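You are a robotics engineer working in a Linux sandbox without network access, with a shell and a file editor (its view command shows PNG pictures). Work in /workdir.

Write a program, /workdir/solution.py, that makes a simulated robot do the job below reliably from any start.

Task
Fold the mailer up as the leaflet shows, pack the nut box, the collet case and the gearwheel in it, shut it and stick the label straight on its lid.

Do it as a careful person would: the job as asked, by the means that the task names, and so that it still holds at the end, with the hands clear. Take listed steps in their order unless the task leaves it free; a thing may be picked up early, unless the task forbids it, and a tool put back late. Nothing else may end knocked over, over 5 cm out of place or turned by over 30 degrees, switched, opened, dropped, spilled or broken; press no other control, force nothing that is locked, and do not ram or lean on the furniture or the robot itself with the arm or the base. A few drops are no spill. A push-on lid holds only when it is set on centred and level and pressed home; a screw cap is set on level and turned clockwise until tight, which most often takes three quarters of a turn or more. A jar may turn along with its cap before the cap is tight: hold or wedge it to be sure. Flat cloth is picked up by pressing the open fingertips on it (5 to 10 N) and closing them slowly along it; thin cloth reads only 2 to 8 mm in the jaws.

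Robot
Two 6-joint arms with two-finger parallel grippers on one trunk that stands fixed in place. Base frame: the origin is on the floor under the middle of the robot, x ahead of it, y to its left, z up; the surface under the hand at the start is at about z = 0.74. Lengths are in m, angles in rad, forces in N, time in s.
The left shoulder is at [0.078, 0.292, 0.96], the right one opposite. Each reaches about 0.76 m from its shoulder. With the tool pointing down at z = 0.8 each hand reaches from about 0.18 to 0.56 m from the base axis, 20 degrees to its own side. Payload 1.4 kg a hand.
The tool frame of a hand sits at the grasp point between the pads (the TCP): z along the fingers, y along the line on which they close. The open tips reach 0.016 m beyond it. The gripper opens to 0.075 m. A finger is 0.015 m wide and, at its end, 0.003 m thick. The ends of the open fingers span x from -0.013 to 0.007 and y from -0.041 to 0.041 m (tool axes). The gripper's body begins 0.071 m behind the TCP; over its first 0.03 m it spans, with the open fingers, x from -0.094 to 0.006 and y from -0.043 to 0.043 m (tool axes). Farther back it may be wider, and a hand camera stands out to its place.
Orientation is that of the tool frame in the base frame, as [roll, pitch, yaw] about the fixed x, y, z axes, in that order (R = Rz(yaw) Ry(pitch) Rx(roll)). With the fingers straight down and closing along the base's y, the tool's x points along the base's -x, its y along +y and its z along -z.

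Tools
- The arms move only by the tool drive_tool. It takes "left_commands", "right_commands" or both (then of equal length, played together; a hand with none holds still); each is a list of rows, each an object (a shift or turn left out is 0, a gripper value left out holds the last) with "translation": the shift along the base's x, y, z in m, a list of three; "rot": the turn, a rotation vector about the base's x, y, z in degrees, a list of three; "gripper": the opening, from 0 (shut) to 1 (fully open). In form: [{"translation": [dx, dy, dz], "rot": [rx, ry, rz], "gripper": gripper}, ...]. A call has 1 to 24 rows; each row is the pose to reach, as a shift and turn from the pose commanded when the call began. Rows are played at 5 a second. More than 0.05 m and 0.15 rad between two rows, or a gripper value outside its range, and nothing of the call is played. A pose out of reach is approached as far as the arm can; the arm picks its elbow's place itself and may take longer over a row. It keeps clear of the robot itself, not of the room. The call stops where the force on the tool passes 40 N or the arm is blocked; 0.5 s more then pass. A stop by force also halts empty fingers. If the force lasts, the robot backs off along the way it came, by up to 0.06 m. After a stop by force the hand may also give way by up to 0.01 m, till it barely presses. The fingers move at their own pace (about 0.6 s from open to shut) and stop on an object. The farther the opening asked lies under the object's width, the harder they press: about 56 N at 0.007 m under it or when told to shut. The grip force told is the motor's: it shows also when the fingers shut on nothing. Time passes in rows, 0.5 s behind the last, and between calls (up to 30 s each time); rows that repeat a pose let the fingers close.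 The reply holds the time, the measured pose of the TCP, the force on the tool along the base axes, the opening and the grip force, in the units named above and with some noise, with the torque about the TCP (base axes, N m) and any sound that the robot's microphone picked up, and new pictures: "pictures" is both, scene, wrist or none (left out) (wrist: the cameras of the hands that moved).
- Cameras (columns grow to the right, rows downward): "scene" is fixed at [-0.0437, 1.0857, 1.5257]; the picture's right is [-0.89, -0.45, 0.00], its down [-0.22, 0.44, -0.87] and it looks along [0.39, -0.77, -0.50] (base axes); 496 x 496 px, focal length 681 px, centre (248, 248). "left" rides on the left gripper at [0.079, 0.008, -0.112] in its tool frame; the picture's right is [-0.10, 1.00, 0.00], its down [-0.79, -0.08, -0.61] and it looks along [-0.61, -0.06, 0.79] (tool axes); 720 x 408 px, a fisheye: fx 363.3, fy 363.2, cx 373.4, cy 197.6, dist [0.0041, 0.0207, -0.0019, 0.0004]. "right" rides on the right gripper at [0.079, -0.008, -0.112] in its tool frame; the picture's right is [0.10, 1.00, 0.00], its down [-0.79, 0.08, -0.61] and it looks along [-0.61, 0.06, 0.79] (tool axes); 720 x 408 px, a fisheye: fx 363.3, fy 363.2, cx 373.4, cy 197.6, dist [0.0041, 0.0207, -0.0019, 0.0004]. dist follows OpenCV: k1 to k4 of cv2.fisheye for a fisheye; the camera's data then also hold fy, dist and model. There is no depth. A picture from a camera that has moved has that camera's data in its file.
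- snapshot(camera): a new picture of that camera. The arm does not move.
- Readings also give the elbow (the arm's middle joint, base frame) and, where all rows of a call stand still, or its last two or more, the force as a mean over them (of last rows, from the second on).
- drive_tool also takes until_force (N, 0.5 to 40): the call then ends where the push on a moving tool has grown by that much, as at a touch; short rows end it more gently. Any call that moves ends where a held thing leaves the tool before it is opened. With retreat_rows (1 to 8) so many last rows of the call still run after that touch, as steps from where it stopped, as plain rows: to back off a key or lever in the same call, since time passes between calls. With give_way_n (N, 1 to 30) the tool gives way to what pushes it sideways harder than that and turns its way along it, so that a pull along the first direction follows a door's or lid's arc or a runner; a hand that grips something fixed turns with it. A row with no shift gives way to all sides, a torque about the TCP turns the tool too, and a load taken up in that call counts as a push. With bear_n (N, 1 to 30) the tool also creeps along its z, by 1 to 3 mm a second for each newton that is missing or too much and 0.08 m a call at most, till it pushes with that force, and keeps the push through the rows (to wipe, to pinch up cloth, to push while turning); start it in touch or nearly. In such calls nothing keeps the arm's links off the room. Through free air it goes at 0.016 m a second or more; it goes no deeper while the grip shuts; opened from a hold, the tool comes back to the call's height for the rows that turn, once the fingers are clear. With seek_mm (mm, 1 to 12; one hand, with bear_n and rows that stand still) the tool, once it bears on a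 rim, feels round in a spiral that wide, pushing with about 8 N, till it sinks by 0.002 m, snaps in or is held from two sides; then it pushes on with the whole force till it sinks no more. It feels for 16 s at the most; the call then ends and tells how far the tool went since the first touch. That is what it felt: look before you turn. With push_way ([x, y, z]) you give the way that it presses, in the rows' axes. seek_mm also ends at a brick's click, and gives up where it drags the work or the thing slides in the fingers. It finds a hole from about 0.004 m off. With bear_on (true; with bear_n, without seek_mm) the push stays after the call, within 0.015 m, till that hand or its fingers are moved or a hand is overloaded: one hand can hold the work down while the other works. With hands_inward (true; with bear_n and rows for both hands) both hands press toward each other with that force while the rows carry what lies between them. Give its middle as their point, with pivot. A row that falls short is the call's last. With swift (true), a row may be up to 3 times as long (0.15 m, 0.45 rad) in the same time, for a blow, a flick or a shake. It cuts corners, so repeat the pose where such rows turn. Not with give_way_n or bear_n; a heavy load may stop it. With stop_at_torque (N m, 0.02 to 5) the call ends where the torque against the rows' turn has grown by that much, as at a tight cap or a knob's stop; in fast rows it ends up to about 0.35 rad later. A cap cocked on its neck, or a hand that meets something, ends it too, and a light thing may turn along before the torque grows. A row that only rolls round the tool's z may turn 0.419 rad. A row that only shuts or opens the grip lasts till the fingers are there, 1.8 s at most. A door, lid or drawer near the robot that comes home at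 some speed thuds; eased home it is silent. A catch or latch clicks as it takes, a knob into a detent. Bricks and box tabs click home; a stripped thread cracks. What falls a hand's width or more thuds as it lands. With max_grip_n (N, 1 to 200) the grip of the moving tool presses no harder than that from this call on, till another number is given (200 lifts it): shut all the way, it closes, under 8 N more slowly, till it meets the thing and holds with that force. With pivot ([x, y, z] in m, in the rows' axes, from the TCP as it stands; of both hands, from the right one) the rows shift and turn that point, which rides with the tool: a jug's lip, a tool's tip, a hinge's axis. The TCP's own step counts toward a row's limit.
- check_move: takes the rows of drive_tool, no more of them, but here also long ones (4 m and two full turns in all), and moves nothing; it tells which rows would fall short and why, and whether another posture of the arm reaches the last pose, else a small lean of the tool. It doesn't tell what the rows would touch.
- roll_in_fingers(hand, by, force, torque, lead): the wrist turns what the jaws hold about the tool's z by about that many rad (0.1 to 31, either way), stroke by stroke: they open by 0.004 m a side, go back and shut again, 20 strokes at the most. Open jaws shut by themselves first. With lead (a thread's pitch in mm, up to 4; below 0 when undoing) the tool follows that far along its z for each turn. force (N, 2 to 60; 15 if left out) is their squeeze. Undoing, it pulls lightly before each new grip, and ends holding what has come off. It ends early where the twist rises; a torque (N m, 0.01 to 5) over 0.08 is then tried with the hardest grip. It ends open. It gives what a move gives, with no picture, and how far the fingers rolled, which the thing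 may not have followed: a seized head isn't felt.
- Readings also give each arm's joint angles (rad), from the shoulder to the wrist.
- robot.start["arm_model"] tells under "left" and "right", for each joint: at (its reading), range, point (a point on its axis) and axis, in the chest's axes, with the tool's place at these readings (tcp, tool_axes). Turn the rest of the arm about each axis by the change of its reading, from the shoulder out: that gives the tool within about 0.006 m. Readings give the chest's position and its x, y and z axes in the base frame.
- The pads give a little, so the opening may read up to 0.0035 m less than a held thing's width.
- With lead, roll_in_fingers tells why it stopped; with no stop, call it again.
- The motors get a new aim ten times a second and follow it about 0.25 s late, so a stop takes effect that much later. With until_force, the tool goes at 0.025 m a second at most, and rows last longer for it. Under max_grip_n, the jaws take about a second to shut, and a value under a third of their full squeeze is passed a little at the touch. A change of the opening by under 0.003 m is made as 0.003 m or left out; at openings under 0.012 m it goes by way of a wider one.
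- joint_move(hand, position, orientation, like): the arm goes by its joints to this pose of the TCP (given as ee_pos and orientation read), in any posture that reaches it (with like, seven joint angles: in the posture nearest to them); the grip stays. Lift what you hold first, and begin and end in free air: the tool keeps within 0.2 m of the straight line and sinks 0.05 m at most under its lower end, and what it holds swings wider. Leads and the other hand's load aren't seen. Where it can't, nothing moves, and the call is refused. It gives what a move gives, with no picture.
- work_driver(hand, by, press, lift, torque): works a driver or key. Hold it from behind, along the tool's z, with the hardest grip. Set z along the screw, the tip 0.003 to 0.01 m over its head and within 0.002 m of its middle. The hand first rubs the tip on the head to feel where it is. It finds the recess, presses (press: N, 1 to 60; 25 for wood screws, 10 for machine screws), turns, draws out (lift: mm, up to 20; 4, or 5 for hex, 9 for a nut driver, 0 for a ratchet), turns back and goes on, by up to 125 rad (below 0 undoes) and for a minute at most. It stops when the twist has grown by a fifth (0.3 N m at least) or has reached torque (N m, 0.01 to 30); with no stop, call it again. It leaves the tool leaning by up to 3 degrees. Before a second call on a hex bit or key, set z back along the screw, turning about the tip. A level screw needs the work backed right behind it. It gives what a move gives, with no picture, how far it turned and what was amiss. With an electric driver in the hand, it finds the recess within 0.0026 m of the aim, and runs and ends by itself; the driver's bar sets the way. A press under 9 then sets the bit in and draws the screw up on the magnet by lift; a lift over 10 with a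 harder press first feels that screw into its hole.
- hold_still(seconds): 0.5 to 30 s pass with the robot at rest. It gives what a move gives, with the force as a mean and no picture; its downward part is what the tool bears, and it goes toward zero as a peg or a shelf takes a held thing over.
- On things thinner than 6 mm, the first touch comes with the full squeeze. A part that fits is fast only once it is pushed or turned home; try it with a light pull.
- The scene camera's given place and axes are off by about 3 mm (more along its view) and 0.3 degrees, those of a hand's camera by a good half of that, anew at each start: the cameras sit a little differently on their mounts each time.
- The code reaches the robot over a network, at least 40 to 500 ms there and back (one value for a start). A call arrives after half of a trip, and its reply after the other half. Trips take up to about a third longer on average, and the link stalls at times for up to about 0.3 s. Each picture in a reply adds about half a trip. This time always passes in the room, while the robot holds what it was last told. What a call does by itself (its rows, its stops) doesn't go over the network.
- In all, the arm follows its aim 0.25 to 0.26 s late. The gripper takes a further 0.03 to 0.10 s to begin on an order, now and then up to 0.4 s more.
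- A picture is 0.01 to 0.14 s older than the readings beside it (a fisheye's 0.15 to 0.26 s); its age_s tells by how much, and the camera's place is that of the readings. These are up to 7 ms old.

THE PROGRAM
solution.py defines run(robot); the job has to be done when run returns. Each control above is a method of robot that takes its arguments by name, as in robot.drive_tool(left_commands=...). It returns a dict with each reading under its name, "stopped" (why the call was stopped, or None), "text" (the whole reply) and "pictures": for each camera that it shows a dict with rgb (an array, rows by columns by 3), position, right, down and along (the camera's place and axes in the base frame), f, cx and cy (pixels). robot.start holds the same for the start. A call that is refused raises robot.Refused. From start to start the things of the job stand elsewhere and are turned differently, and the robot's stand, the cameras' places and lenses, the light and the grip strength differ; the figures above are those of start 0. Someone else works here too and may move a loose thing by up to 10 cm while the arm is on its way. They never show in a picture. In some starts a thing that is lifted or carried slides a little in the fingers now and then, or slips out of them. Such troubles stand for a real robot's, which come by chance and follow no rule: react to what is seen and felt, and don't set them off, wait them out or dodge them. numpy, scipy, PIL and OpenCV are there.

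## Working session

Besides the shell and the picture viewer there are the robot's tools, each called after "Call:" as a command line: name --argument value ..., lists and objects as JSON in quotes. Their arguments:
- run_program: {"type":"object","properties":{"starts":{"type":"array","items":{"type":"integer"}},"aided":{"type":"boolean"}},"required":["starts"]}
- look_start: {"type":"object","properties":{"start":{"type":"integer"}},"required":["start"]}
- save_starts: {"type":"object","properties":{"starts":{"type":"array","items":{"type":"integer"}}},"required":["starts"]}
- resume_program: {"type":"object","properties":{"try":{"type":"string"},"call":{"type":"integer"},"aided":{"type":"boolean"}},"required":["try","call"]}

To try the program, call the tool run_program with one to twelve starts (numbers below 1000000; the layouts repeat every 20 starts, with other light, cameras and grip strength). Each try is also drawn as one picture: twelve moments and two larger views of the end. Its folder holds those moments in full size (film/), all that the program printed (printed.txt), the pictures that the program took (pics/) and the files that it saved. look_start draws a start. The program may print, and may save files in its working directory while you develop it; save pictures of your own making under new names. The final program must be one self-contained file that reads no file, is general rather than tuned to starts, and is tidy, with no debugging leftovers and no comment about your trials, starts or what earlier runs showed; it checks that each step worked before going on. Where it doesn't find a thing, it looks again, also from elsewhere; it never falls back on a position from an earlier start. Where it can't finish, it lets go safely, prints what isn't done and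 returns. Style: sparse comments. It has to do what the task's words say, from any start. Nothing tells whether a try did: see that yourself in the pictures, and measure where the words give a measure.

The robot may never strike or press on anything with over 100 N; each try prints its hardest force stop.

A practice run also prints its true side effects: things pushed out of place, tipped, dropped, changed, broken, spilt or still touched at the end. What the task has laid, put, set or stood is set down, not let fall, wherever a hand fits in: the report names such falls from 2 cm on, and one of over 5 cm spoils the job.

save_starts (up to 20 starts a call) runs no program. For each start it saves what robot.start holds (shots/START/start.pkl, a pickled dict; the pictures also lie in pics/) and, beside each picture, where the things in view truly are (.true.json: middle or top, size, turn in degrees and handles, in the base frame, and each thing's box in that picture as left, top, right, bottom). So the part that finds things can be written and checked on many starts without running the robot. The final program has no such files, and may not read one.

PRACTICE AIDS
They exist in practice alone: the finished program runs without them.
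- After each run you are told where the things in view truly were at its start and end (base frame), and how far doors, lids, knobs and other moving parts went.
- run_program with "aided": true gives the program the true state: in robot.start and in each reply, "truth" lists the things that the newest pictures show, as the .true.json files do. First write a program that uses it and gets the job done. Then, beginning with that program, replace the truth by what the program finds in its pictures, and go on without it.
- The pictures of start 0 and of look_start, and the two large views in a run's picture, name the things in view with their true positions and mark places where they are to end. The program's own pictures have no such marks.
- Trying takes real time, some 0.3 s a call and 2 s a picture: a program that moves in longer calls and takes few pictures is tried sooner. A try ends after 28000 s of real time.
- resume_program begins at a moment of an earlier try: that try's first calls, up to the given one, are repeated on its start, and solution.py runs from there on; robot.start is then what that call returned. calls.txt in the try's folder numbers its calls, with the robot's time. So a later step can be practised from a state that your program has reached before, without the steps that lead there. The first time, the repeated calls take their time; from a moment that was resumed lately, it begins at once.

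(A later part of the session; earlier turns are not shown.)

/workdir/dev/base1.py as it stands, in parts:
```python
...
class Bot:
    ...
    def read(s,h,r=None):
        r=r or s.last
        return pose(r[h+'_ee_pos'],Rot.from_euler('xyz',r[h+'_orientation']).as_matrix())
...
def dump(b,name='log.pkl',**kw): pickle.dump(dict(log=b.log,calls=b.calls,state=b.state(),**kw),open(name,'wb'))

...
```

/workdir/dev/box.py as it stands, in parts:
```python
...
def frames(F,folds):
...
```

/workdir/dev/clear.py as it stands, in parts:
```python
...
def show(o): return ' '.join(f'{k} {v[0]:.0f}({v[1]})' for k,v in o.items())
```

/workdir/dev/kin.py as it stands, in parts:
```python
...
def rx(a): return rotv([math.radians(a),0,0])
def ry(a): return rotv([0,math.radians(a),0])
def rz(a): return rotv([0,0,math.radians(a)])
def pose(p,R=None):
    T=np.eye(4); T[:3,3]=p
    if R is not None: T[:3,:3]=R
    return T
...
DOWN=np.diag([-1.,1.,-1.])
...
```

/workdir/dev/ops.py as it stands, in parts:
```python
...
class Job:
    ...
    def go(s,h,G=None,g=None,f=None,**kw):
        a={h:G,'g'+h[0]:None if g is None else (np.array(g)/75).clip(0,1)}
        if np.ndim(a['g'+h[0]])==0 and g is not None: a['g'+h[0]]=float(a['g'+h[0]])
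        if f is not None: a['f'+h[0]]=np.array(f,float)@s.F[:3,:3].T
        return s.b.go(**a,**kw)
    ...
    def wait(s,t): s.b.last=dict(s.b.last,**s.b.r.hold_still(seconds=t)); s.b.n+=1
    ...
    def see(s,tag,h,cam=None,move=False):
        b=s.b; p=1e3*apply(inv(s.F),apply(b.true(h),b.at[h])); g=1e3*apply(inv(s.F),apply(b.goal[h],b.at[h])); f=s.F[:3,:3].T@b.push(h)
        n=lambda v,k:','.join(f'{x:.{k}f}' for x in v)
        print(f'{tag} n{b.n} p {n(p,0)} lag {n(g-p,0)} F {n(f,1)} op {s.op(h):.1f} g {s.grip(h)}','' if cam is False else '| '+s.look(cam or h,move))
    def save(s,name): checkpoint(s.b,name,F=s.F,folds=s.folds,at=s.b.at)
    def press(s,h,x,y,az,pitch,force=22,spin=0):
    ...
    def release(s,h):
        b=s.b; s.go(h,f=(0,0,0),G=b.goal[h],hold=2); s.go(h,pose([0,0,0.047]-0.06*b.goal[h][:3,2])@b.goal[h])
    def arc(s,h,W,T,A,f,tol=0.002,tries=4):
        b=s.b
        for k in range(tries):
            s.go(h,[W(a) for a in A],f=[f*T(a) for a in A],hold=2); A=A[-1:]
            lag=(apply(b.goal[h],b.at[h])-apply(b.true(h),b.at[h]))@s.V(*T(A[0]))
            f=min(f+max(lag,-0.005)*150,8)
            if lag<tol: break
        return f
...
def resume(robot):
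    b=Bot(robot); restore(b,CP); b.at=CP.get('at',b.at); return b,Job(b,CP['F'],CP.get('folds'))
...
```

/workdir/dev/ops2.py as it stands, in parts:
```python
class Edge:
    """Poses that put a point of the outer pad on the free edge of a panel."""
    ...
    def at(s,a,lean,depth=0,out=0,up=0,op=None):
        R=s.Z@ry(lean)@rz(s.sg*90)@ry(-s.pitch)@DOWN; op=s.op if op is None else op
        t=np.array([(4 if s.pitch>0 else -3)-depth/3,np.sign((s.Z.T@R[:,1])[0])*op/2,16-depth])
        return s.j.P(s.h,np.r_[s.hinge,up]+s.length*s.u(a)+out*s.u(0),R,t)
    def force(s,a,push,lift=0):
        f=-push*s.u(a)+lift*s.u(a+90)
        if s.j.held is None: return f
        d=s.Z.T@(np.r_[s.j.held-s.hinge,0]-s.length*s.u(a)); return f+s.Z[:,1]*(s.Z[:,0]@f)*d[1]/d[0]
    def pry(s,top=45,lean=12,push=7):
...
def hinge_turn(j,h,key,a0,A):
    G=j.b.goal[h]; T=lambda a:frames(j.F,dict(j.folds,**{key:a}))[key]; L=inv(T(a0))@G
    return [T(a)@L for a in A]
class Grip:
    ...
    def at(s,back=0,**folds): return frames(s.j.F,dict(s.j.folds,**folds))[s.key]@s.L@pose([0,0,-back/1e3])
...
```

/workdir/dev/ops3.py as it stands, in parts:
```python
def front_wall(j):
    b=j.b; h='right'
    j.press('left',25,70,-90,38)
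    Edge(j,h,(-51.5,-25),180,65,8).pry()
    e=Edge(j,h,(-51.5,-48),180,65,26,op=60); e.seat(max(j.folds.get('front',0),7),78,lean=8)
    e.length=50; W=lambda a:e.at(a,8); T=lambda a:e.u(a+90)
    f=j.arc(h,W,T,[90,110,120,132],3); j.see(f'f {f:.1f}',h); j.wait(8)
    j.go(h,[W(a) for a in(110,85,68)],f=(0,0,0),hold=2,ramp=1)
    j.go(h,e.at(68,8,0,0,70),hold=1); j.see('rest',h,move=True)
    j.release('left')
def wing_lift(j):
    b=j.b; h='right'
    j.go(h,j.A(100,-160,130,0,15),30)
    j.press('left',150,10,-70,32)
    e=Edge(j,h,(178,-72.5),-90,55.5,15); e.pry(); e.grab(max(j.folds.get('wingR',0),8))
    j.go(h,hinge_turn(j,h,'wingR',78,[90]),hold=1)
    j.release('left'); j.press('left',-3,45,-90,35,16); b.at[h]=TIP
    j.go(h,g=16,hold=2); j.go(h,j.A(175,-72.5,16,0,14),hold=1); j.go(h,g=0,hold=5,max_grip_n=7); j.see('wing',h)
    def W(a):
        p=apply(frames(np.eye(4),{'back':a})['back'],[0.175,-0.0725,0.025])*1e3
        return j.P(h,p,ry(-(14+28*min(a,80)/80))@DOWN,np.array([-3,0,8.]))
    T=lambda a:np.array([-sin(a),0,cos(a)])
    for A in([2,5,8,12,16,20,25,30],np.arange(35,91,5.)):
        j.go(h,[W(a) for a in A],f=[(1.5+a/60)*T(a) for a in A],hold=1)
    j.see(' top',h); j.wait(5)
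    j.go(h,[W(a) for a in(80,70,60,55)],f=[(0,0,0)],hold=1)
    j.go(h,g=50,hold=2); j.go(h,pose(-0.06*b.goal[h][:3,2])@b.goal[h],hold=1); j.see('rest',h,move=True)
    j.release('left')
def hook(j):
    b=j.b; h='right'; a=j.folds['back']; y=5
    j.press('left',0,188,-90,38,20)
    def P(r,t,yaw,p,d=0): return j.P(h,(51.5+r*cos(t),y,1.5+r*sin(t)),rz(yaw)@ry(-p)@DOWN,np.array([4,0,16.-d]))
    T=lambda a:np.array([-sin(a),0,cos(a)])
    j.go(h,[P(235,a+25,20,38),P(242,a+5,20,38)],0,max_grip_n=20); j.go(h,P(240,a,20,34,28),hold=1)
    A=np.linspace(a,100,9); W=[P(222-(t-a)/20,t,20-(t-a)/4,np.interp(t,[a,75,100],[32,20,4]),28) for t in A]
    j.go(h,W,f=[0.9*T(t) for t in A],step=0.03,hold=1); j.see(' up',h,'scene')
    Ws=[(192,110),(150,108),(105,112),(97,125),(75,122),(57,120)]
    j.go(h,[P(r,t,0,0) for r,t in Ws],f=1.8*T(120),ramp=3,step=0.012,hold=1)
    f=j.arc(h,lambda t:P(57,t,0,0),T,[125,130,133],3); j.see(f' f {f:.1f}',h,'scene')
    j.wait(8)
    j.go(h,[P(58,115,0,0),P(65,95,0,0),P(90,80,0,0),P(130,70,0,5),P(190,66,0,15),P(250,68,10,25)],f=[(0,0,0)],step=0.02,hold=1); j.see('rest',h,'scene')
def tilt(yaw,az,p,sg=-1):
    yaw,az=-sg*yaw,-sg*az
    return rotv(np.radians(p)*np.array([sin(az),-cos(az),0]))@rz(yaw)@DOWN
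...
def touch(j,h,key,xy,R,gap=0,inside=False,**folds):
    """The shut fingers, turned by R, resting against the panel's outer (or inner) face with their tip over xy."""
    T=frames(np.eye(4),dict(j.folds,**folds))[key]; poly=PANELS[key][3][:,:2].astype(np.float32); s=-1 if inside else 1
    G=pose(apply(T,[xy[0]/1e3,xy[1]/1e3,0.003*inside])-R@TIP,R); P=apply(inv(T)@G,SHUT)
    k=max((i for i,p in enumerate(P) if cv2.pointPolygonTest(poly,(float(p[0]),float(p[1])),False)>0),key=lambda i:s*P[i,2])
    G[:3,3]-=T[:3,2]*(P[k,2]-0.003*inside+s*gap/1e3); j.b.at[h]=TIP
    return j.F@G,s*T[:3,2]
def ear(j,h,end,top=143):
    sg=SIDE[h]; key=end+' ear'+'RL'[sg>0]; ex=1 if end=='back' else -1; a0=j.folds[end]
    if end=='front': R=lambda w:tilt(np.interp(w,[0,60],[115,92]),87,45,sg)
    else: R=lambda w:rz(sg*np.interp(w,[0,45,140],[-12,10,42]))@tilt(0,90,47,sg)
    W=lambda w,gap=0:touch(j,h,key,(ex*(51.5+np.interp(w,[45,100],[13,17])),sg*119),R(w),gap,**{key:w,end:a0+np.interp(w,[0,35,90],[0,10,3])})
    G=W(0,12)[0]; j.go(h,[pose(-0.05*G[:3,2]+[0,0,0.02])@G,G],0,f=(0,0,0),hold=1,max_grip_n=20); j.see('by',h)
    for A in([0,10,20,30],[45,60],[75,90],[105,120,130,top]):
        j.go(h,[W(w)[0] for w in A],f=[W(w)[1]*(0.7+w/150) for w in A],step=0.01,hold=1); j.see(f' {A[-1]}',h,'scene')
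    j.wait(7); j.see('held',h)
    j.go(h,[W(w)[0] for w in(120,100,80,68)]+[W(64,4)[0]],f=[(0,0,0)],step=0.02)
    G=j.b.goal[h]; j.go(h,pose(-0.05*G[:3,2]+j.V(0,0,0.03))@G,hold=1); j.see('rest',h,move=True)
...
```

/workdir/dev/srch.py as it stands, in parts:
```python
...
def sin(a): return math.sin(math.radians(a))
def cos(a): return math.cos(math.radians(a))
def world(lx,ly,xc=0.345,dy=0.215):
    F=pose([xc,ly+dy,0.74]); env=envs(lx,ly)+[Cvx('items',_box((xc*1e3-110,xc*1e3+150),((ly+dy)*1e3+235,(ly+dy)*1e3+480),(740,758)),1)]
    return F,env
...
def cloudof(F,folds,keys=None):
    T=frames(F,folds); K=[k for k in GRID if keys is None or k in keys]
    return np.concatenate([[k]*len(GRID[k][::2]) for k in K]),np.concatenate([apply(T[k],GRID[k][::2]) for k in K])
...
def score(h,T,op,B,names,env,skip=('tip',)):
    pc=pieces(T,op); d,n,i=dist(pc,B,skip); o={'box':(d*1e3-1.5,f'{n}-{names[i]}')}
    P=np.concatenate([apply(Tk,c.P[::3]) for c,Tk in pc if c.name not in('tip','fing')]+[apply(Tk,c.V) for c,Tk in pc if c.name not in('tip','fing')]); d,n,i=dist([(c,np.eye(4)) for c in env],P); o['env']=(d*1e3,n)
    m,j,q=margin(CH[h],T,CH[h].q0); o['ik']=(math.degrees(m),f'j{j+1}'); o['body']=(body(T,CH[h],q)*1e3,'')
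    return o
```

View /workdir/v/a.png

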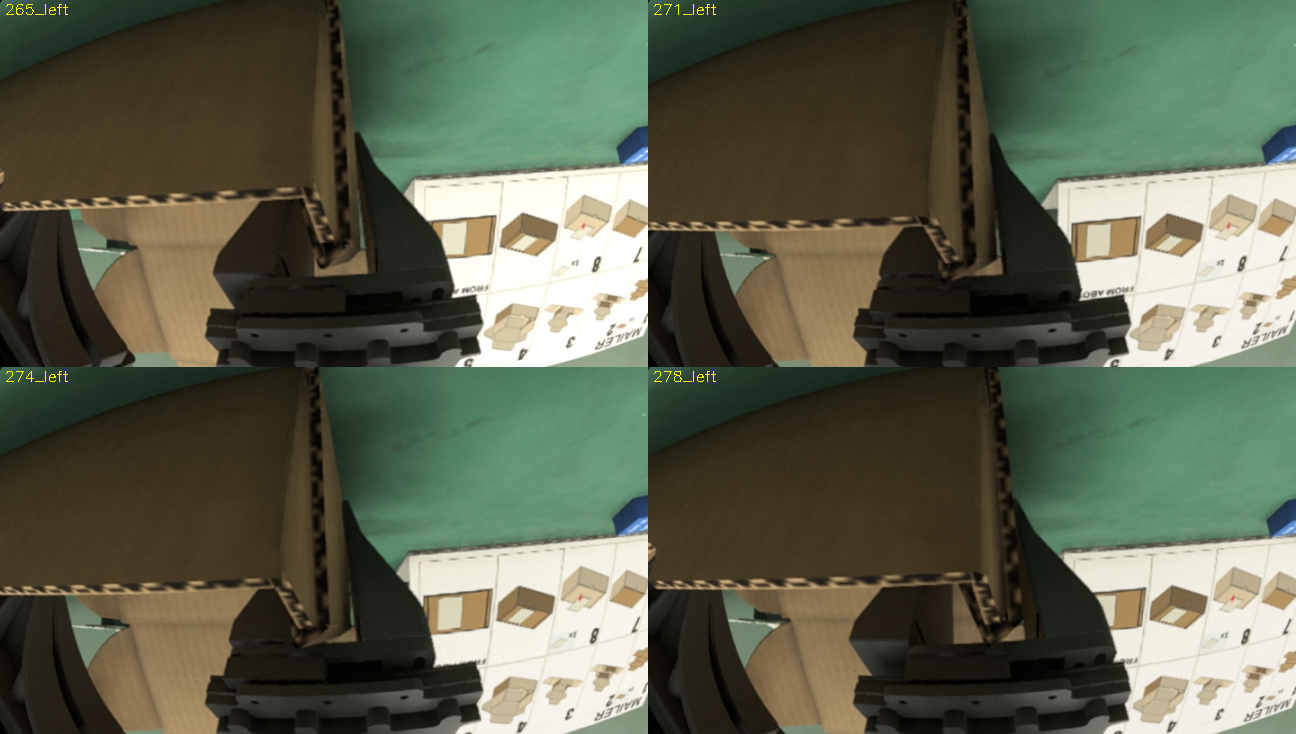

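```bash
cd /workdir/dev; cat an10.py an11.py srch.py; cat e9.py | head -30; cat ../runs/036_start9/printed.txt | tail -12 | cut -c1-220; cat ../runs/052_start9/printed.txt | cut -c1-200
```

```text
exec(open('srch.py').read())
def wingpose(a,w,d,lid=0):
    T=frames(np.eye(4),{'back':a,'wingR':w,'lid':lid})['wingR']; z=np.array([-sin(d),cos(d),0]); y=np.array([0,0,1.]); R=np.c_[np.cross(y,z),y,z]
    return T@pose(np.array([0.175,-0.0975,0.0015])-R@[-0.003,0,0.008],R)
for a,w,d in[(a,w,d) for a in(55,65,75) for w in(0,-12) for d in(35,45,52)]:
    o=f'{a} {w} {d}'
    for W in(world(0.46,-0.18),world(0.56,-0.38,dy=0.21),world(0.61,-0.28)):
        F,env=W; names,B=cloudof(F,{'back':a,'wingR':w,'front':76,'innerR':50},[k for k in GRID if k!='wingR'])
        o+=' | '+show(score('right',F@wingpose(a,w,d),0.003,B,names,env))
    print(o)
exec(open('srch.py').read())
src=open('ops3.py').read(); exec(src[src.index('def tilt'):src.index('def ear(')])
class Z: pass
j=Z(); j.b=Z(); j.b.at={}; h=sys.argv[1]; sg=1 if h=='left' else -1; n='RL'[sg>0]; key='back ear'+n
W=[world(0.46,-0.18,0.335,0.23 if sg<0 else 0.15),world(0.46,-0.38,0.335,0.23 if sg<0 else 0.15),world(0.56,-0.38,0.345,0.23)]
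for w,hs in[(-8,(13,)),(20,(13,)),(50,(15,)),(90,(18,26)),(120,(20,28)),(143,(20,28))]:
    j.folds={'front':83,'back':90 if w>0 else 84,'inner'+n:18,'wing'+n:12*(sg<0),key:w}; C=[cloudof(F,j.folds,[k for k in GRID if k!=key]) for F,_ in W]; res=[]
    for hh in hs:
      for az in range(20,111,10):
        for p in(35,42,48,54):
          for sp in(-110,-100,-90,-75,-60,-45):
            if abs(az-(100-w*0.4))>26: continue
            j.F=np.eye(4); G=touch(j,h,key,(51.5+hh,sg*119),tilt(az+sp,az,p,sg))[0]; sc=[]
            for (F,env),(names,B) in zip(W,C):
                sc+=[(v[0],k+':'+v[1]) for k,v in score(h,F@G,0,B,names,env[:-1],('tip',)).items()]
                if min(sc)[0]<-3: break
            res.append((min(sc),hh,az,p,sp))
    res.sort(reverse=True); print(h,w,[f'h{r[1]} az{r[2]} p{r[3]} s{r[4]}: {r[0][0]:.0f} {r[0][1]}' for r in res[:4]],flush=True)
__name__='x'
exec(open('lay.py').read())
from scipy.optimize import minimize
def sin(a): return math.sin(math.radians(a))
def cos(a): return math.cos(math.radians(a))
def world(lx,ly,xc=0.345,dy=0.215):
    F=pose([xc,ly+dy,0.74]); env=envs(lx,ly)+[Cvx('items',_box((xc*1e3-110,xc*1e3+150),((ly+dy)*1e3+235,(ly+dy)*1e3+480),(740,758)),1)]
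    return F,env
def ori(az,p,sp,roll=0): return rz(az)@ry(-p)@rx(roll)@rz(sp)@DOWN
def cloudof(F,folds,keys=None):
    T=frames(F,folds); K=[k for k in GRID if keys is None or k in keys]
    return np.concatenate([[k]*len(GRID[k][::2]) for k in K]),np.concatenate([apply(T[k],GRID[k][::2]) for k in K])
def body(T,ch,q):
    _,P,A=ch.fk(q,True); w=P[4]
    return (w[0]-0.185) if abs(w[1])<0.36 else 0.1
def score(h,T,op,B,names,env,skip=('tip',)):
    pc=pieces(T,op); d,n,i=dist(pc,B,skip); o={'box':(d*1e3-1.5,f'{n}-{names[i]}')}
    P=np.concatenate([apply(Tk,c.P[::3]) for c,Tk in pc if c.name not in('tip','fing')]+[apply(Tk,c.V) for c,Tk in pc if c.name not in('tip','fing')]); d,n,i=dist([(c,np.eye(4)) for c in env],P); o['env']=(d*1e3,n)
    m,j,q=margin(CH[h],T,CH[h].q0); o['ik']=(math.degrees(m),f'j{j+1}'); o['body']=(body(T,CH[h],q)*1e3,'')
    return o
def zfold(j,h,G0,top=134,lam=42):
    b=j.b; L0=inv(j.F)@G0
    def W(a):
        l=lam*math.tanh(a/lam*1.1)
        return j.F@frames(np.eye(4),{'back':a,'lid':l-a})['lid']@L0
    T=lambda a:np.array([-sin(a),0,cos(a)])
    for A in([2,5,8,12,16,20],np.arange(25,61,5.),np.arange(65,101,5.),np.arange(105,121,5.)):
        j.go(h,[W(a) for a in A],f=[(1.0+a/90)*T(a) for a in A],hold=1); j.see(f' {A[-1]:.0f}',h)
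        if j.op(h)<1: return
    f=j.arc(h,W,T,[125,130,top],2.6); j.see(f'f {f:.1f}',h); j.wait(8); j.see('held',h,'scene')
    j.go(h,[W(a) for a in(125,115,105,95,85)],f=[(0,0,0)],hold=1); j.see('back',h)
    j.go(h,g=50,hold=2); j.go(h,pose(-0.05*b.goal[h][:3,2])@b.goal[h],hold=1); j.see('rest',h,move=True)
def run(robot):
    b,j=resume(robot); h='right'
    b.at[h]=TIP; G=j.A(172,-73,25,0,12)
    j.go(h,[j.A(172,-66,40,0,15),G],20,f=(0,0,0),hold=1)
    j.go(h,g=0,hold=5,max_grip_n=25); j.see('pinch',h)
    j.release('left'); j.press("left",-15,40,-90,38,16)
    j.save('p')
    if j.op(h)>1: zfold(j,h,G)
    j.save('b'); dump(b)
contact n50 p 106,-97,-3 lag 7,3,3 F -5.3,2.1,-3.1 op 30.8 g 2.1 
  TEXT 51 ['stops so far: 1']
  TEXT 52 ['stops so far: 1']
 11 n52 p 66,-95,3 lag 46,1,9 F -0.3,0.8,1.9 op 30.4 g 0.0 | M [0.341, -0.04, 0.742] -5 0 innerR 46
SLIPPED
  TEXT 55 ['stops so far: 1']
  TEXT 56 ['stops so far: 1']
  TEXT 57 ['stops so far: 1']
rest n57 p 129,-93,52 lag 3,-1,6 F -0.1,0.0,2.0 op 30.4 g 0.1 | M [0.341, -0.04, 0.741] -5 0 innerR 46
  TEXT 59 ['stops so far: 1']
  TEXT 60 ['stops so far: 1']
CHECKPOINT b 60
hold [-0.4, 0.7, 22.2] n47 p 19,76,5 lag 6,-6,4 F 0.5,-0.5,-22.2 op 0.0 g 29.1 
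contact n51 p -114,-18,-4 lag -3,-7,4 F 5.5,3.4,-0.2 op 40.8 g 2.4 
top n52 p -96,-10,42 lag -1,-15,4 F 5.5,2.3,2.1 op 40.8 g 2.1 | M [0.352, -0.042, 0.746] -1 3 beL 3 front 41 outerL 3 wingL 2
rest n56 p -125,-24,26 lag -1,-1,-1 F 0.1,-0.1,-0.5 op 40.5 g 0.0 | M [0.352, -0.042, 0.742] -1 0 front 19
seat n60 p -61,-35,69 lag -4,-13,-4 F 2.5,-0.3,0.6 op 60.5 g 0.6 | M [0.354, -0.043, 0.745] 0 2 beL 2 front 78 outerL 2
f 3.1 n62 p -16,-42,41 lag -2,-6,-4 F 2.2,-0.5,-3.1 op 60.5 g 1.4 | M [0.356, -0.044, 0.741] 1 0 front 127
rest n66 p -71,-50,115 lag 1,2,2 F 0.1,-0.4,0.8 op 60.4 g 0.0 | M [0.356, -0.044, 0.742] 1 0 front 75
CHECKPOINT b 69
hold [-0.9, -0.1, 22.6] n73 p 143,16,3 lag 7,-6,4 F 0.7,-0.4,-22.4 op 0.0 g 28.9 
contact n77 p 171,-124,-3 lag 7,-4,3 F -0.7,6.6,-5.6 op 40.6 g 2.6 
top n78 p 158,-76,34 lag 20,-35,5 F 0.0,1.0,-1.2 op 40.1 g 0.1 | M [0.356, -0.044, 0.742] 1 0 wingR 10
rest n81 p 179,-136,24 lag -1,-2,-2 F 0.4,0.2,-0.8 op 40.1 g 0.1 | M [0.356, -0.044, 0.742] 1 0 wingR 10
seat n85 p 174,-76,53 lag 4,-8,2 F -0.3,1.8,-0.5 op 40.1 g 0.7 | M [0.356, -0.044, 0.742] 1 0 wingR 87
grab n88 p 175,-86,51 lag 3,2,4 F 0.2,0.3,0.9 op 2.2 g 25.0 | M [0.356, -0.044, 0.742] 1 0 wingR 79
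hold [-0.9, -0.1, 17.0] n95 p -6,49,7 lag 3,-4,1 F 0.5,-0.8,-17.0 op 0.0 g 29.4 
wing n98 p 175,-73,19 lag 0,1,-1 F -0.1,0.0,-0.2 op 2.7 g 8.4 | M [0.356, -0.044, 0.741] 1 0 front 74 wingR 90
 top n101 p 30,-73,126 lag -2,0,-1 F -3.3,-0.2,0.2 op 2.7 g 8.1 | M [0.353, -0.044, 0.741] -1 0 back 81 flap -4 front 74 lid 2 wingR 88
rest n106 p 71,-73,167 lag -1,0,-0 F -0.4,0.0,0.2 op 50.2 g 0.1 | M [0.353, -0.044, 0.741] -1 0 back 40 front 74 wingR 51
CHECKPOINT c 109
hold [-0.2, -0.7, 19.6] n112 p -4,193,6 lag 4,-5,3 F 0.4,-0.5,-20.3 op 0.0 g 28.9 
 up n115 p 15,6,215 lag -1,-1,2 F -0.7,0.1,0.4 op 0.0 g 24.9 | M [0.353, -0.044, 0.742] -1 0 back 96 flap 2 lid 8 wingR 51
 f 2.3 n118 p 5,2,45 lag 8,3,-2 F -1.3,0.2,-3.0 op 0.0 g 24.8 | M [0.353, -0.044, 0.741] -1 0 back 136 front 72 wingR 48
rest n121 p 145,4,231 lag -0,1,3 F -0.4,-0.2,0.7 op 0.0 g 25.4 | M [0.353, -0.044, 0.742] -1 0 back 78 wingR 47
CHECKPOINT d 122
```

```bash
cd /workdir; grep -l "144\|14[0-9]" runs/*/printed.txt | head -20; grep -h "front 14\|front 15\|back 14\|back 15\|fw 14\|fw 15" runs/*/printed.txt | cut -c1-220 | head -20; cat runs/036_start9/printed.txt | head -24 | cut -c1-200; sed -n '/^def run/,$p' runs/036_start9/solution.py
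```

```text
runs/002_start0/printed.txt
runs/004_start9/printed.txt
runs/006_start9/printed.txt
runs/023_start9/printed.txt
runs/024_start9/printed.txt
runs/025_start9/printed.txt
runs/026_start9/printed.txt
runs/027_start9/printed.txt
runs/030_start17/printed.txt
runs/031_start9/printed.txt
runs/036_start9/printed.txt
runs/037_start9/printed.txt
runs/040_start9/printed.txt
runs/043_start9/printed.txt
runs/044_start9/printed.txt
runs/046_start9/printed.txt
runs/047_start9/printed.txt
runs/050_start9/printed.txt
runs/052_start9/printed.txt
runs/053_start9/printed.txt
up n=47 tip [-78.9 -30.9  72.7] lag [-3.6  0.9  7.2] F [-2.4  0.3  5.6] op 75.0 g 0.0 rot [-0.2 -0.5  2.5] | M [0.383, -0.085, 0.742] -84.0 0 | fw 14
open n=23 tip [-81.5 -31.1  17.1] lag [4.6 0.9 1.9] F [  0.5   1.  -19.6] op 69.4 g 0.0 rot [-0.6  0.3  0.4] | M [0.379, -0.086, 0.742] -84.0 0 | fw 14
back n=34 tip [-95.  -29.    0.3] lag [ 4.8 -0.9  2.6] F [  0.1   0.6 -19.9] op 74.0 g 0.1 rot [ 0.4  1.9 -0.2] | M [0.377, -0.086, 0.742] -84.0 0 | fw 15
sq n=37 tip [-91.2 -29.   -0.6] lag [ 0.6 -0.9  3.6] F [ -0.8   0.9 -18.5] op 60.9 g 8.7 rot [0.5 0.4 0.1] | M [0.375, -0.085, 0.742] -83.0 0 | fw 15
open n=25 tip [-79.9 -56.9  17.8] lag [3.7 1.8 2.4] F [  0.6   1.1 -18.5] op 68.3 g 0.0 rot [-0.5  0.4  0.3] | M [0.379, -0.086, 0.742] -84.0 0 | fw 15
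off n=28 tip [-50.8 -53.   55.6] lag [0. 0. 0.] F [0. 0. 0.] op 69.5 g 0.1 rot [0. 0. 0.] | M [0.379, -0.086, 0.742] -84.0 0 | fw 15
hold n=31 tip [12.5 53.5 -0.6] lag [ 2.5 -8.3  3.4] F [  0.6  -2.  -21.8] op 0.0 g 8.0 rot [1.6 1.1 0.4] | M [0.379, -0.086, 0.741] -84.0 0 | fw 15
touch n=33 tip [-84.9 -41.5   7.3] lag [-1.3  1.5 -1.4] F [ 0.1  1.  -2.5] op 74.6 g 0.0 rot [-0.2  0.1  0.3] | M [0.379, -0.086, 0.741] -84.0 0 | fw 15
edge n=35 tip [-73.1 -40.5   6.1] lag [-4.2  0.6 -1.7] F [ 4.3  0.3 -0.4] op 75.0 g 1.8 rot [ 0.1 -1.3  0.1] | M [0.379, -0.086, 0.741] -84.0 0 | fw 15
edge n=34 tip [-76.6 -41.7   7.5] lag [-4.5  1.7 -1.1] F [3.2 0.2 0.4] op 67.2 g 2.0 rot [-0.1 -1.3  0.1] | M [0.379, -0.086, 0.741] -84.0 0 | fw 15
edge n=36 tip [-75.4 -41.7   8.1] lag [-5.6  1.7 -1.7] F [ 5.1  0.3 -0.1] op 67.3 g 2.8 rot [-0.  -1.5  0.1] | M [0.379, -0.086, 0.741] -84.0 0 | fw 15
150 f 8.0 n=57 tip [ 25.4 -41.9  33.2] lag [ 0.1  1.9 -5.3] F [  4.7   1.3 -10.6] op 67.3 g 0.9 rot [ 0.2  0.1 -0.2] | M [0.38, -0.086, 0.741] -84.0 0 | lfe -20 | fw 144 | rfe -20
160 f 8.0 n=64 tip [ 44.  -41.6  29.5] lag [-14.1   1.6  -9.4] F [  2.4   1.5 -10.7] op 67.2 g 0.5 rot [-0.  -2.9 -0.2] | M [0.38, -0.086, 0.741] -83.0 0 | lfe -68 | fw 158 | rfe -68
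 20 n74 p 158,-73,63 lag -2,-0,3 F -1.7,-0.5,3.3 op 2.4 g 25.9 | M [0.35, -0.04, 0.741] -2 0 back 14 lid 7 wingR 89
contact n18 p -31,-217,-2 lag 3,-1,2 F 0.3,6.7,-3.2 op 40.6 g 3.6 
 20 n20 p -31,-214,20 lag 3,0,3 F -0.0,6.7,0.6 op 40.5 g 2.3 | M [0.38, -0.086, 0.741] 6 0 innerR 9 topR 9
 50 n22 p -30,-197,47 lag 2,3,4 F -0.1,6.0,-1.8 op 40.5 g 1.9 | M [0.38, -0.086, 0.741] 6 0 innerR 32 topR 15
 86 n24 p -31,-147,62 lag 3,-9,4 F 0.6,0.7,-6.4 op 40.1 g 1.0 | M [0.38, -0.086, 0.741] 6 0 innerR 90 topR 6
rest n29 p -39,-208,109 lag 2,1,1 F 0.1,0.2,0.6 op 39.9 g 0.1 | M [0.38, -0.086, 0.741] 6 0 innerR 52
seat n33 p -31,-155,52 lag 3,-10,2 F -0.1,0.6,1.5 op 29.1 g 0.3 | M [0.38, -0.086, 0.741] 6 0 innerR 80 outerR 6 topR 6
pinch n35 p -30,-163,51 lag 2,4,1 F 0.2,1.0,0.0 op 2.2 g 43.9 | M [0.38, -0.086, 0.741] 6 0 innerR 73 outerR 6 topR 5
moved n40 p -28,-159,51 lag -0,1,1 F -0.0,-0.1,0.9 op 2.4 g 25.4 | M [0.35, -0.051, 0.742] -1 0 innerR 72 outerR 4 topR 5
free n43 p -29,-213,111 lag 1,-0,2 F -0.0,-0.2,1.4 op 30.4 g 0.0 | M [0.35, -0.042, 0.742] -2 0 innerR 46
CHECKPOINT a 44
  TEXT 46 ['stops so far: 1', 'stopped in row 8 (left hand): the arm was blocked (hand on something outside); the commanded pose is now the measured one']
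  STOP stopped in row 8 (left hand): the arm was blocked (hand on something outside); the commanded pose is now the measured one
  TEXT 47 ['stops so far: 1']
  TEXT 48 ['stops so far: 1']
  TEXT 49 ['stops so far: 1']
  TEXT 50 ['stops so far: 1']
contact n50 p 106,-97,-3 lag 7,3,3 F -5.3,2.1,-3.1 op 30.8 g 2.1 
  TEXT 51 ['stops so far: 1']
  TEXT 52 ['stops so far: 1']
 11 n52 p 66,-95,3 lag 46,1,9 F -0.3,0.8,1.9 op 30.4 g 0.0 | M [0.341, -0.04, 0.742] -5 0 innerR 46
SLIPPED
  TEXT 55 ['stops so far: 1']
  TEXT 56 ['stops so far: 1']
  TEXT 57 ['stops so far: 1']
def run(robot):
    b,j=resume(robot); h='right'
    j.press('left',-28,25,-90,40)
    j.carry(h,(-28,-151.7),-90,1,66.4,86,lambda a:max(-8,a-60),pitch=10,stops=(20,50))
    a0=j.folds['innerR']+j.folds['topR']+j.folds['outerR']
    W,T=j.seat(h,(-28,-151.7),-90,1,66.4,a0,80,pitch=10,op=30)
    u,P,_=j.pad(h,(-28,-151.7),-90,1,3,10)
    j.go(h,P(82,51,-8,1.5),0,f=(0,0,0),hold=4,max_grip_n=25); j.see('pinch',h)
    j.release('left'); b.go(left=aim([0.3,0.2,0.93]))
    j.F=pose([0.345,-0.055,0.74]); j.go(h,P(82,51,-8,1.5),step=0.01,turn=0.03,hold=2); j.see('moved',h)
    u,P,_=j.pad(h,(-28,-151.7),-90,1,30,10)
    j.go(h,P(82,51,-8,1.5),30,hold=1); j.go(h,[P(60,66,-8,-12),P(35,75,-8,-10),P(35,75,-8,70)],hold=1); j.see('free',h,move=True)
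    j.save('a')
    j.press('left',-40,-55,-90,45)
    j.carry(h,(51.5,-94),0,1,61.5,56,lambda a:max(-8,a-50),side=-12,op=30,push=6,stops=(11,20,35))
    j.release('left'); j.save('b'); dump(b)
```

```bash
cd /workdir/dev; python3 - <<'E'
s=open('ops.py').read()
s=s.replace("def arc(s,h,W,T,A,f,tol=0.002,tries=4):","def arc(s,h,W,T,A,f,tol=0.002,tries=4,most=8,gain=150):").replace("f=min(f+max(lag,-0.005)*150,8)","f=min(f+max(lag,-0.005)*gain,most); print(f'   arc lag {lag*1e3:.1f} f {f:.1f}')")
open('ops.py','w').write(s)
s=open('ops3.py').read()
s=s.replace("f=j.arc(h,W,T,[90,110,120,132],3);","f=j.arc(h,W,T,[90,110,120,132,140,147],4,0.001,5,12,700);")
s=s.replace("""    j.see(' top',h); j.wait(5)
    j.go(h,[W(a) for a in(80,70,60,55)],f=[(0,0,0)],hold=1)
""","""    j.see(' top',h); j.go(h,W(80),f=(0,0,0),max_grip_n=25,hold=3); j.folds.update(back=80,lid=0)
    j.go(h,hinge_turn(j,h,'wingR',90,[75,60,45,30,15,3]),hold=1); j.see(' flat',h); j.wait(5); j.folds.update(back=80,lid=0)
    j.go(h,hinge_turn(j,h,'wingR',3,[12,22])); j.go(h,hinge_turn(j,h,'back',80,[72,65]),hold=1)
""")
s=s.replace("""    j.go(h,g=50,hold=2); j.go(h,pose(-0.06""","""    j.go(h,g=60,hold=2); j.go(h,pose(-0.05""")
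s=s.replace("f=j.arc(h,lambda t:P(57,t,0,0),T,[125,130,133],3);","f=j.arc(h,lambda t:P(55,t,0,0),T,[125,130,136,142],4,0.001,5,12,700);")
s=s.replace("""    else: R=lambda w:rz(sg*np.interp(w,[0,45,140],[-12,10,42]))@tilt(0,90,47,sg)
    W=lambda w,gap=0:touch(j,h,key,(ex*(51.5+np.interp(w,[45,100],[13,17])),sg*119),R(w),gap,**{key:w,end:a0+np.interp(w,[0,35,90],[0,10,3])})
""","""    else: R=lambda w:tilt(*[np.interp(w,[-8,20,50,90,120,143],v) for v in([45,28,2,-35,-42,-60],[90,80,70,55,56,50],[38,50,52,52,53,48])],sg)
    W=lambda w,gap=0:touch(j,h,key,(ex*(51.5+np.interp(w,[45,130],[13,17 if ex<0 else 25])),sg*119),R(w),gap,**{key:w,end:np.interp(w,[0,35],[a0,90])})
""")
s=s.replace("G=W(0,12)[0]; j.go(h,[pose","w0=j.folds.get(key,0); G=W(w0,10)[0]; j.go(h,[pose").replace("for A in([0,10,20,30]","for A in([w0,10,20,30]")
s+='''
def flatten(j,h):
    sg=SIDE[h]; key='inner'+'RL'[sg>0]; W=lambda a,gap=0:touch(j,h,key,(-20,sg*200),rx(sg*15)@ry(-10)@DOWN,gap,True,**{key:a})
    a=j.folds[key]; G=W(a,10)[0]; j.go(h,[pose([0,0,0.04])@G,G],0,f=(0,0,0),hold=1,max_grip_n=20)
    A=np.linspace(a,0,6); j.go(h,[W(a)[0] for a in A],f=[W(a)[1]*1 for a in A]); j.go(h,W(0)[0],f=(0,0,-4),hold=2); j.wait(4)
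    j.go(h,[W(10)[0],W(20,8)[0]],f=[(0,0,0)]); j.go(h,pose([0,0,0.07])@j.b.goal[h],hold=1); j.see('flat',h,move=True)
'''
open('ops3.py','w').write(s)
E
cat > e16.py <<'E'
def run(robot):
    b,j=resume(robot); h='right'; j.folds['innerR']=46
    flatten(j,h); j.save('a')
    front_wall(j); j.save('b')
    wing_lift(j); j.save('c')
    hook(j); j.save('d'); dump(b)
E
./mk ../runs/036_start9/cp_a.pkl e16.py
```

```text
(no output)
```

Call:
resume_program --try "036_start9" --call 44 --aided true

```text
start 9: the program ran to its end; ended at 251 s after 92 calls; force stops 0; side effects: spares box left inner is still touched; picture: runs/060_start9/film.png
truly, at the start (base frame, m): mailer middle [0.38, -0.086, 0.741], turned -84.0 degrees; nut box middle [0.446, 0.284, 0.748], turned 22.0 degrees; mailer inside top [0.384, -0.085, 0.743], turned -84.0 degrees; collet case middle [0.367, 0.377, 0.748], turned -94.0 degrees; gearwheel middle [0.304, 0.219, 0.748], turned -131.0 degrees; label middle [0.56, -0.28, 0.806], turned -90.0 degrees; mailer left inner wall middle [0.36, 0.1, 0.741], turned to -0.0 degrees (shut 90.0, open 0.0); mailer front wall middle [0.296, -0.095, 0.741], turned to 0.0 degrees (shut 90.0, open 0.0); mailer left wall top middle [0.364, 0.065, 0.741], turned to -0.0 degrees (shut 90.0, open 0.0); mailer left front ear middle [0.287, 0.007, 0.741], turned to -0.0 degrees (shut 90.0, open 0.0); mailer left outer wall middle [0.367, 0.03, 0.741], turned to -0.0 degrees (shut 90.0, open 0.0); mailer right front ear middle [0.308, -0.197, 0.741], turned to -0.0 degrees (shut 90.0, open 0.0); mailer left back ear middle [0.451, 0.025, 0.741], turned to 0.0 degrees (shut 90.0, open 0.0); mailer right outer wall middle [0.392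, -0.201, 0.741], turned to -0.0 degrees (shut 90.0, open 0.0); mailer back wall middle [0.463, -0.077, 0.741], turned to -0.0 degrees (shut 90.0, open 0.0); leaflet middle [0.634, 0.293, 0.873], turned -91.0 degrees
truly, at the end (base frame, m): mailer middle [0.354, -0.044, 0.742], turned -90.0 degrees; nut box middle [0.446, 0.284, 0.748], turned 22.0 degrees; mailer inside top [0.358, -0.044, 0.743], turned -90.0 degrees; collet case middle [0.367, 0.377, 0.748], turned -94.0 degrees; gearwheel middle [0.304, 0.219, 0.748], turned -131.0 degrees; label middle [0.56, -0.28, 0.806], turned -90.0 degrees; mailer left inner wall middle [0.355, 0.143, 0.741], turned to 0.1 degrees (shut 90.0, open 0.0); mailer left wall top middle [0.355, 0.108, 0.741], turned to -0.1 degrees (shut 90.0, open 0.0); mailer left outer wall middle [0.355, 0.072, 0.742], turned to 0.0 degrees (shut 90.0, open 0.0); mailer left front ear middle [0.297, 0.059, 0.772], turned to -9.3 degrees (shut 90.0, open 0.0); mailer left back ear middle [0.432, 0.058, 0.758], turned to 1.4 degrees (shut 90.0, open 0.0); mailer tuck flap middle [0.57, -0.045, 0.844], turned to -1.0 degrees (shut 90.0, open 0.0); mailer lid middle [0.503, -0.045, 0.803], turned to 0.4 degrees (shut 90.0, open 0.0); mailer left lid wing middle [0.503, 0.051, 0.803], turned to 0.4 degrees (shut 90.0, open 0.0); mailer right lid wing middle [0.496, -0.137, 0.813], turned to 30.1 degrees (shut 90.0, open 0.0); mailer front wall middle [0.3, -0.043, 0.774], turned to 85.8 degrees (shut 90.0, open 0.0)
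truly, parts that move: mailer left inner wall turns from 90 (shut) to 0 (open) degrees: -0 at the start, -0 to 0.1 on the way, 0.1 at the end; mailer front wall turns from 90 (shut) to 0 (open) degrees: 0 at the start, 0 to 144.6 on the way, 85.8 at the end; mailer left wall top turns from 90 (shut) to 0 (open) degrees: -0 at the start, -0.1 to -0 on the way, -0.1 at the end; mailer left front ear turns from 90 (shut) to 0 (open) degrees: -0 at the start, -22.6 to 2 on the way, -9.3 at the end; mailer left outer wall turns from 90 (shut) to 0 (open) degrees: -0 at the start, -0 to 4.9 on the way, 0 at the end; mailer right front ear turns from 90 (shut) to 0 (open) degrees: -0 at the start, -22.6 to -0 on the way, -9.3 at the end; mailer left back ear turns from 90 (shut) to 0 (open) degrees: 0 at the start, 0 to 4.5 on the way, 1.4 at the end; mailer right outer wall turns from 90 (shut) to 0 (open) degrees: -0 at the start, -0.7 to 0.1 on the way, 0.1 at the end
-0.9, 0.4, 22.8] n54 p 19,76,5 lag 6,-6,3 F 0.6,-0.7,-22.7 op 0.0 g 28.8 
contact n58 p -114,-20,-3 lag -2,-5,3 F 5.6,3.9,-1.9 op 40.6 g 2.7 
top n59 p -102,-16,40 lag 4,-9,6 F 6.3,3.0,1.9 op 40.5 g 2.5 | M [0.352, -0.042, 0.749] -1 5 beL 4 front 32 feL 2 outerL 5 wingL 2
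rest n63 p -125,-24,26 lag -1,-1,-1 F 0.2,-0.0,-0.9 op 39.9 g 0.0 | M [0.353, -0.042, 0.742] -1 0 front 13
seat n67 p -63,-38,67 lag -2,-10,-3 F 2.7,0.5,0.4 op 60.4 g 1.2 | M [0.355, -0.043, 0.743] 0 1 front 77
   arc lag 5.7 f 8.0
   arc lag 3.1 f 10.2
   arc lag 1.7 f 11.4
   arc lag 0.4 f 11.7
f 11.7 n72 p -5,-41,31 lag -5,-7,-4 F 6.1,-0.3,-10.0 op 60.4 g 2.2 | M [0.355, -0.043, 0.741] 0 0 front 144 feL -21 feR -21
rest n76 p -72,-48,115 lag 1,-0,1 F -0.1,-0.5,1.1 op 60.0 g 0.0 | M [0.355, -0.043, 0.742] 0 0 front 86 feL -9 feR -9
CHECKPOINT b 79
hold [-0.2, 0.1, 23.4] n83 p 144,18,3 lag 6,-8,4 F 0.7,-0.6,-22.7 op 0.0 g 28.7 
contact n87 p 171,-124,-3 lag 7,-4,3 F -0.9,6.5,-5.4 op 40.5 g 2.2 
top n88 p 158,-76,33 lag 20,-35,6 F -0.1,1.0,-0.8 op 39.9 g 0.1 | M [0.355, -0.043, 0.742] 0 0 wingR 10
rest n91 p 179,-137,24 lag -1,-0,-3 F 0.4,0.3,-1.2 op 39.9 g 0.0 | M [0.355, -0.043, 0.742] 0 0 wingR 10
seat n95 p 174,-78,51 lag 4,-6,4 F -0.8,1.7,0.2 op 40.1 g 1.4 | M [0.355, -0.043, 0.742] 0 0 wingR 84
grab n98 p 174,-86,51 lag 4,2,5 F 0.1,0.2,1.1 op 2.4 g 22.0 | M [0.355, -0.043, 0.742] 0 0 wingR 78
hold [0.4, -0.1, 17.4] n105 p -6,50,7 lag 3,-5,1 F 0.6,-1.1,-17.5 op 0.0 g 29.4 
wing n108 p 176,-73,21 lag -1,1,-2 F 0.1,0.1,-0.8 op 2.7 g 7.9 | M [0.355, -0.044, 0.741] 0 0 front 86 feL -9 wingR 89
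 top n111 p 32,-72,126 lag -4,-0,-1 F -3.8,-0.0,0.6 op 2.7 g 7.5 | M [0.353, -0.044, 0.741] -1 0 back 80 flap -4 front 86 feL -9 lid 3 wingR 89
 flat n114 p 76,-108,119 lag -4,12,4 F -0.6,3.4,-0.3 op 2.4 g 23.5 | M [0.354, -0.044, 0.742] -1 0 back 72 front 86 feL -9 lid 8 wingR 5
rest n120 p 94,-131,147 lag 1,0,4 F -0.1,-0.5,1.3 op 59.8 g 0.0 | M [0.354, -0.044, 0.741] 0 0 back 33 front 86 feL -9 wingR 30
CHECKPOINT c 123
hold [0.2, 0.0, 21.1] n126 p -4,193,6 lag 4,-5,3 F 0.3,-0.3,-19.9 op 0.0 g 29.2 
 up n129 p 9,3,215 lag 4,2,2 F -0.1,0.2,0.7 op 0.0 g 0.1 | M [0.354, -0.044, 0.742] 0 0 back 32 front 86 feL -9 wingR 30
   arc lag -20.3 f 0.5
 f 0.5 n132 p -12,-4,26 lag 20,9,10 F 0.3,0.1,0.7 op 0.0 g 0.1 | M [0.354, -0.044, 0.742] 0 0 back 32 front 86 feL -9 feR -9
rest n135 p 145,4,231 lag -0,1,2 F -0.0,-0.0,0.6 op 0.0 g 0.0 | M [0.354, -0.044, 0.742] 0 0 front 86 feL -9 wingR 30
CHECKPOINT d 136
```

```bash
cd /workdir/dev; head -3 ../runs/060_start9/printed.txt | cut -c1-200; cat > an12.py <<'E'
exec(open('srch.py').read())
def wingpose(a,w,d,lid=0):
    T=frames(np.eye(4),{'back':a,'wingR':w,'lid':lid})['wingR']; z=np.array([-sin(d),cos(d),0]); y=np.array([0,0,1.]); R=np.c_[np.cross(y,z),y,z]
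    return T@pose(np.array([0.175,-0.112,0.0015])-R@[-0.003,0,0.008],R)
for a,w,d in[(0,55,-14),(0,50,-14),(0,55,-5),(15,50,-5),(15,45,0),(30,40,10),(30,30,10),(45,25,20),(45,15,25),(60,5,30),(60,5,40),(80,0,30),(80,0,42),(95,0,30),(95,0,45),(95,0,60),(110,0,30),(110,0,45),(110,0,60),(125,0,45),(125,0,60),(125,0,75)]:
    o=f'{a} {w} {d}'
    for W in(world(0.46,-0.18,dy=0.23),world(0.56,-0.38,dy=0.23),world(0.51,-0.28,dy=0.23)):
        F,env=W; names,B=cloudof(F,{'back':a,'wingR':w,'front':85,'innerR':18},[k for k in GRID if k!='wingR'])
        s=score('right',F@wingpose(a,w,d),0.003,B,names,env); o+=' | '+show({k:s[k] for k in(('box','env','ik') if o.count('|')==0 else('env','ik'))})
    print(o)
E
python3 an12.py
```

```text
flat n50 p -22,-196,95 lag 2,3,2 F -0.1,0.3,1.6 op 0.0 g 22.0 | M [0.35, -0.042, 0.742] -2 0 innerR 19
CHECKPOINT a 51
hold [-0.9, 0.4, 22.8] n54 p 19,76,5 lag 6,-6,3 F 0.6,-0.7,-22.7 op 0.0 g 28.8 
0 55 -14 | box 36(fing-lid) env 9(disp) ik 61(j5) | env 16(label) ik 53(j5) | env 9(disp) ik 56(j5)
0 50 -14 | box 36(fing-lid) env -2(disp) ik 56(j5) | env 8(label) ik 47(j5) | env 2(disp) ik 51(j5)
0 55 -5 | box 42(fing-lid) env 10(disp) ik 51(j4) | env 16(post) ik 36(j4) | env 9(disp) ik 47(j4)
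15 50 -5 | box 42(fing-lid) env 20(post) ik 56(j5) | env 22(label) ik 46(j5) | env 21(label) ik 50(j5)
15 45 0 | box 46(fing-lid) env 13(post) ik 49(j5) | env 17(label) ik 41(j5) | env 15(label) ik 44(j5)
30 40 10 | box 40(fing-lid) env 26(label) ik 45(j5) | env 29(label) ik 37(j5) | env 26(label) ik 40(j5)
30 30 10 | box 36(cam-innerR) env 11(post) ik 34(j5) | env 15(label) ik 25(j4) | env 13(label) ik 29(j5)
45 25 20 | box 37(fing-lid) env 18(label) ik 33(j5) | env 33(label) ik 18(j4) | env 33(label) ik 30(j5)
45 15 25 | box 35(fing-lid) env 6(label) ik 26(j5) | env 22(label) ik -42(j4) | env 20(label) ik 15(j4)
60 5 30 | box 34(fing-lid) env 8(label) ik 26(j5) | env 43(label) ik -38(j4) | env 17(label) ik 11(j4)
60 5 40 | box 28(root-flap) env 31(label) ik 21(j4) | env 49(label) ik -40(j4) | env 31(label) ik 5(j4)
80 0 30 | box 34(fing-lid) env 18(label) ik 29(j5) | env 69(label) ik 4(j6) | env 31(label) ik 28(j5)
80 0 42 | box 25(root-flap) env 48(label) ik 40(j5) | env 74(label) ik 14(j4) | env 48(label) ik 32(j4)
95 0 30 | box 34(fing-lid) env 24(label) ik 34(j5) | env 89(table) ik -7(j6) | env 56(label) ik 28(j5)
95 0 45 | box 19(root-flap) env 60(label) ik 45(j3) | env 99(label) ik 14(j6) | env 63(label) ik 39(j6)
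95 0 60 | box 0(root-flap) env 76(label) ik 54(j3) | env 104(label) ik 25(j6) | env 78(label) ik 46(j6)
110 0 30 | box 34(fing-lid) env 30(label) ik 18(j3) | env 78(table) ik -27(j6) | env 78(table) ik 20(j3)
110 0 45 | box 19(root-flap) env 60(label) ik 23(j3) | env 115(table) ik 9(j6) | env 94(label) ik 19(j3)
110 0 60 | box -0(root-flap) env 70(label) ik 32(j3) | env 127(slab) ik 23(j3) | env 99(label) ik 23(j3)
125 0 45 | box 19(root-flap) env 67(slab) ik 5(j3) | env 67(slab) ik 4(j6) | env 67(slab) ik -2(j3)
125 0 60 | box -0(root-flap) env 67(slab) ik 14(j3) | env 67(slab) ik 0(j3) | env 67(slab) ik 1(j3)
125 0 75 | box -14(rail-flap) env 67(slab) ik 25(j3) | env 67(slab) ik -0(j3) | env 67(slab) ik 8(j3)
```

```bash
cd /workdir/dev; python3 - <<'E'
s=open('ops3.py').read()
a=s.index('def wing_lift'); b=s.index('def hook')
s=s[:a]+'''def wing_lift(j):
    b=j.b; h='right'
    j.go(h,j.A(100,-160,130,0,15),30)
    j.press('left',150,10,-70,32)
    e=Edge(j,h,(178,-72.5),-90,55.5,14); e.pry(30)
    j.release('left'); j.press('left',-3,45,-90,35,18); j.held=None
    a0=max(j.folds.get('wingR',0),8); d=float(np.clip(55.5*sin(a0)-3,2,22))
    j.go(h,[e.at(a0,12,d,14,d+5),e.at(a0,12,d,14,1)],40,f=(0,0,0),hold=1,max_grip_n=7)
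    j.go(h,e.at(a0,12,d,0,1),f=e.force(0,4),hold=2)
    K=[(a,np.interp(a,[20,55],[12,35]),np.interp(a,[a0,30,55],[d,d,16])) for a in np.linspace(a0,55,9)[1:]]
    j.go(h,[e.at(a,l,d,0,1) for a,l,d in K],f=[e.force(a/2,2*cos(a)+1,0.7) for a,_,_ in K],hold=1); j.see('seat',h)
    O=np.linspace(40,6,4); j.go(h,[e.at(55,35,16,0,1,o) for o in O],O,f=[(0,0,0)],hold=1); j.go(h,g=0,hold=4); j.see('grab',h)
    def W(a,w,d):
        z=np.array([-sin(d),cos(d),0]); y=np.array([0,0,1.]); R=np.c_[np.cross(y,z),y,z]; b.at[h]=np.array([-0.003,0,0.008])
        return frames(j.F,{'back':a,'wingR':w})['wingR']@pose(np.array([0.177,-0.120,0.0015])-R@b.at[h],R)
    T=lambda a:np.array([-sin(a),0,cos(a)])
    L=lambda a:W(a,np.interp(a,[0,60,95],[55,42,5]),np.interp(a,[0,95],[-14,48]))
    for A in([2,5,8,12,16,20,25,30],np.arange(35,66,5.),np.arange(70,106,5.)):
        j.go(h,[L(a) for a in A],f=[(1+a/100)*T(a) for a in A],hold=1); j.see(f' {A[-1]}',h)
    j.go(h,W(105,-3,48),hold=2,max_grip_n=20); j.see(' flat',h); j.wait(5)
    j.go(h,[W(95,5,48),W(85,12,46),W(78,14,44)],f=[(0,0,0)],hold=1)
    j.go(h,g=60,hold=2); j.go(h,pose(-0.05*b.goal[h][:3,2])@b.goal[h],hold=1); j.see('rest',h,move=True)
    j.release('left')
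'''+s[b:]
s=s.replace("j.go(h,W,f=[0.9*T(t) for t in A]","j.go(h,W,f=[0.9*T(t)-np.interp(t,[50,80],[1,0])*np.array([cos(t),0,sin(t)]) for t in A]").replace("np.interp(t,[a,75,100],[32,20,4])","np.interp(t,[40,75,100],[32,20,4])").replace("P(240,a,20,34,28)","P(240,a,20,np.interp(a,[40,75],[34,22]),28)").replace("P(235,a+25,20,38),P(242,a+5,20,38)","P(245,a+20,20,30),P(245,a+5,20,30)")
open('ops3.py','w').write(s)
E
cat > e16.py <<'E'
def run(robot):
    b,j=resume(robot); h='right'
    wing_lift(j); j.save('c')
    hook(j); j.save('d'); dump(b)
E
./mk ../runs/060_start9/cp_b.pkl e16.py
```

```text
(no output)
```

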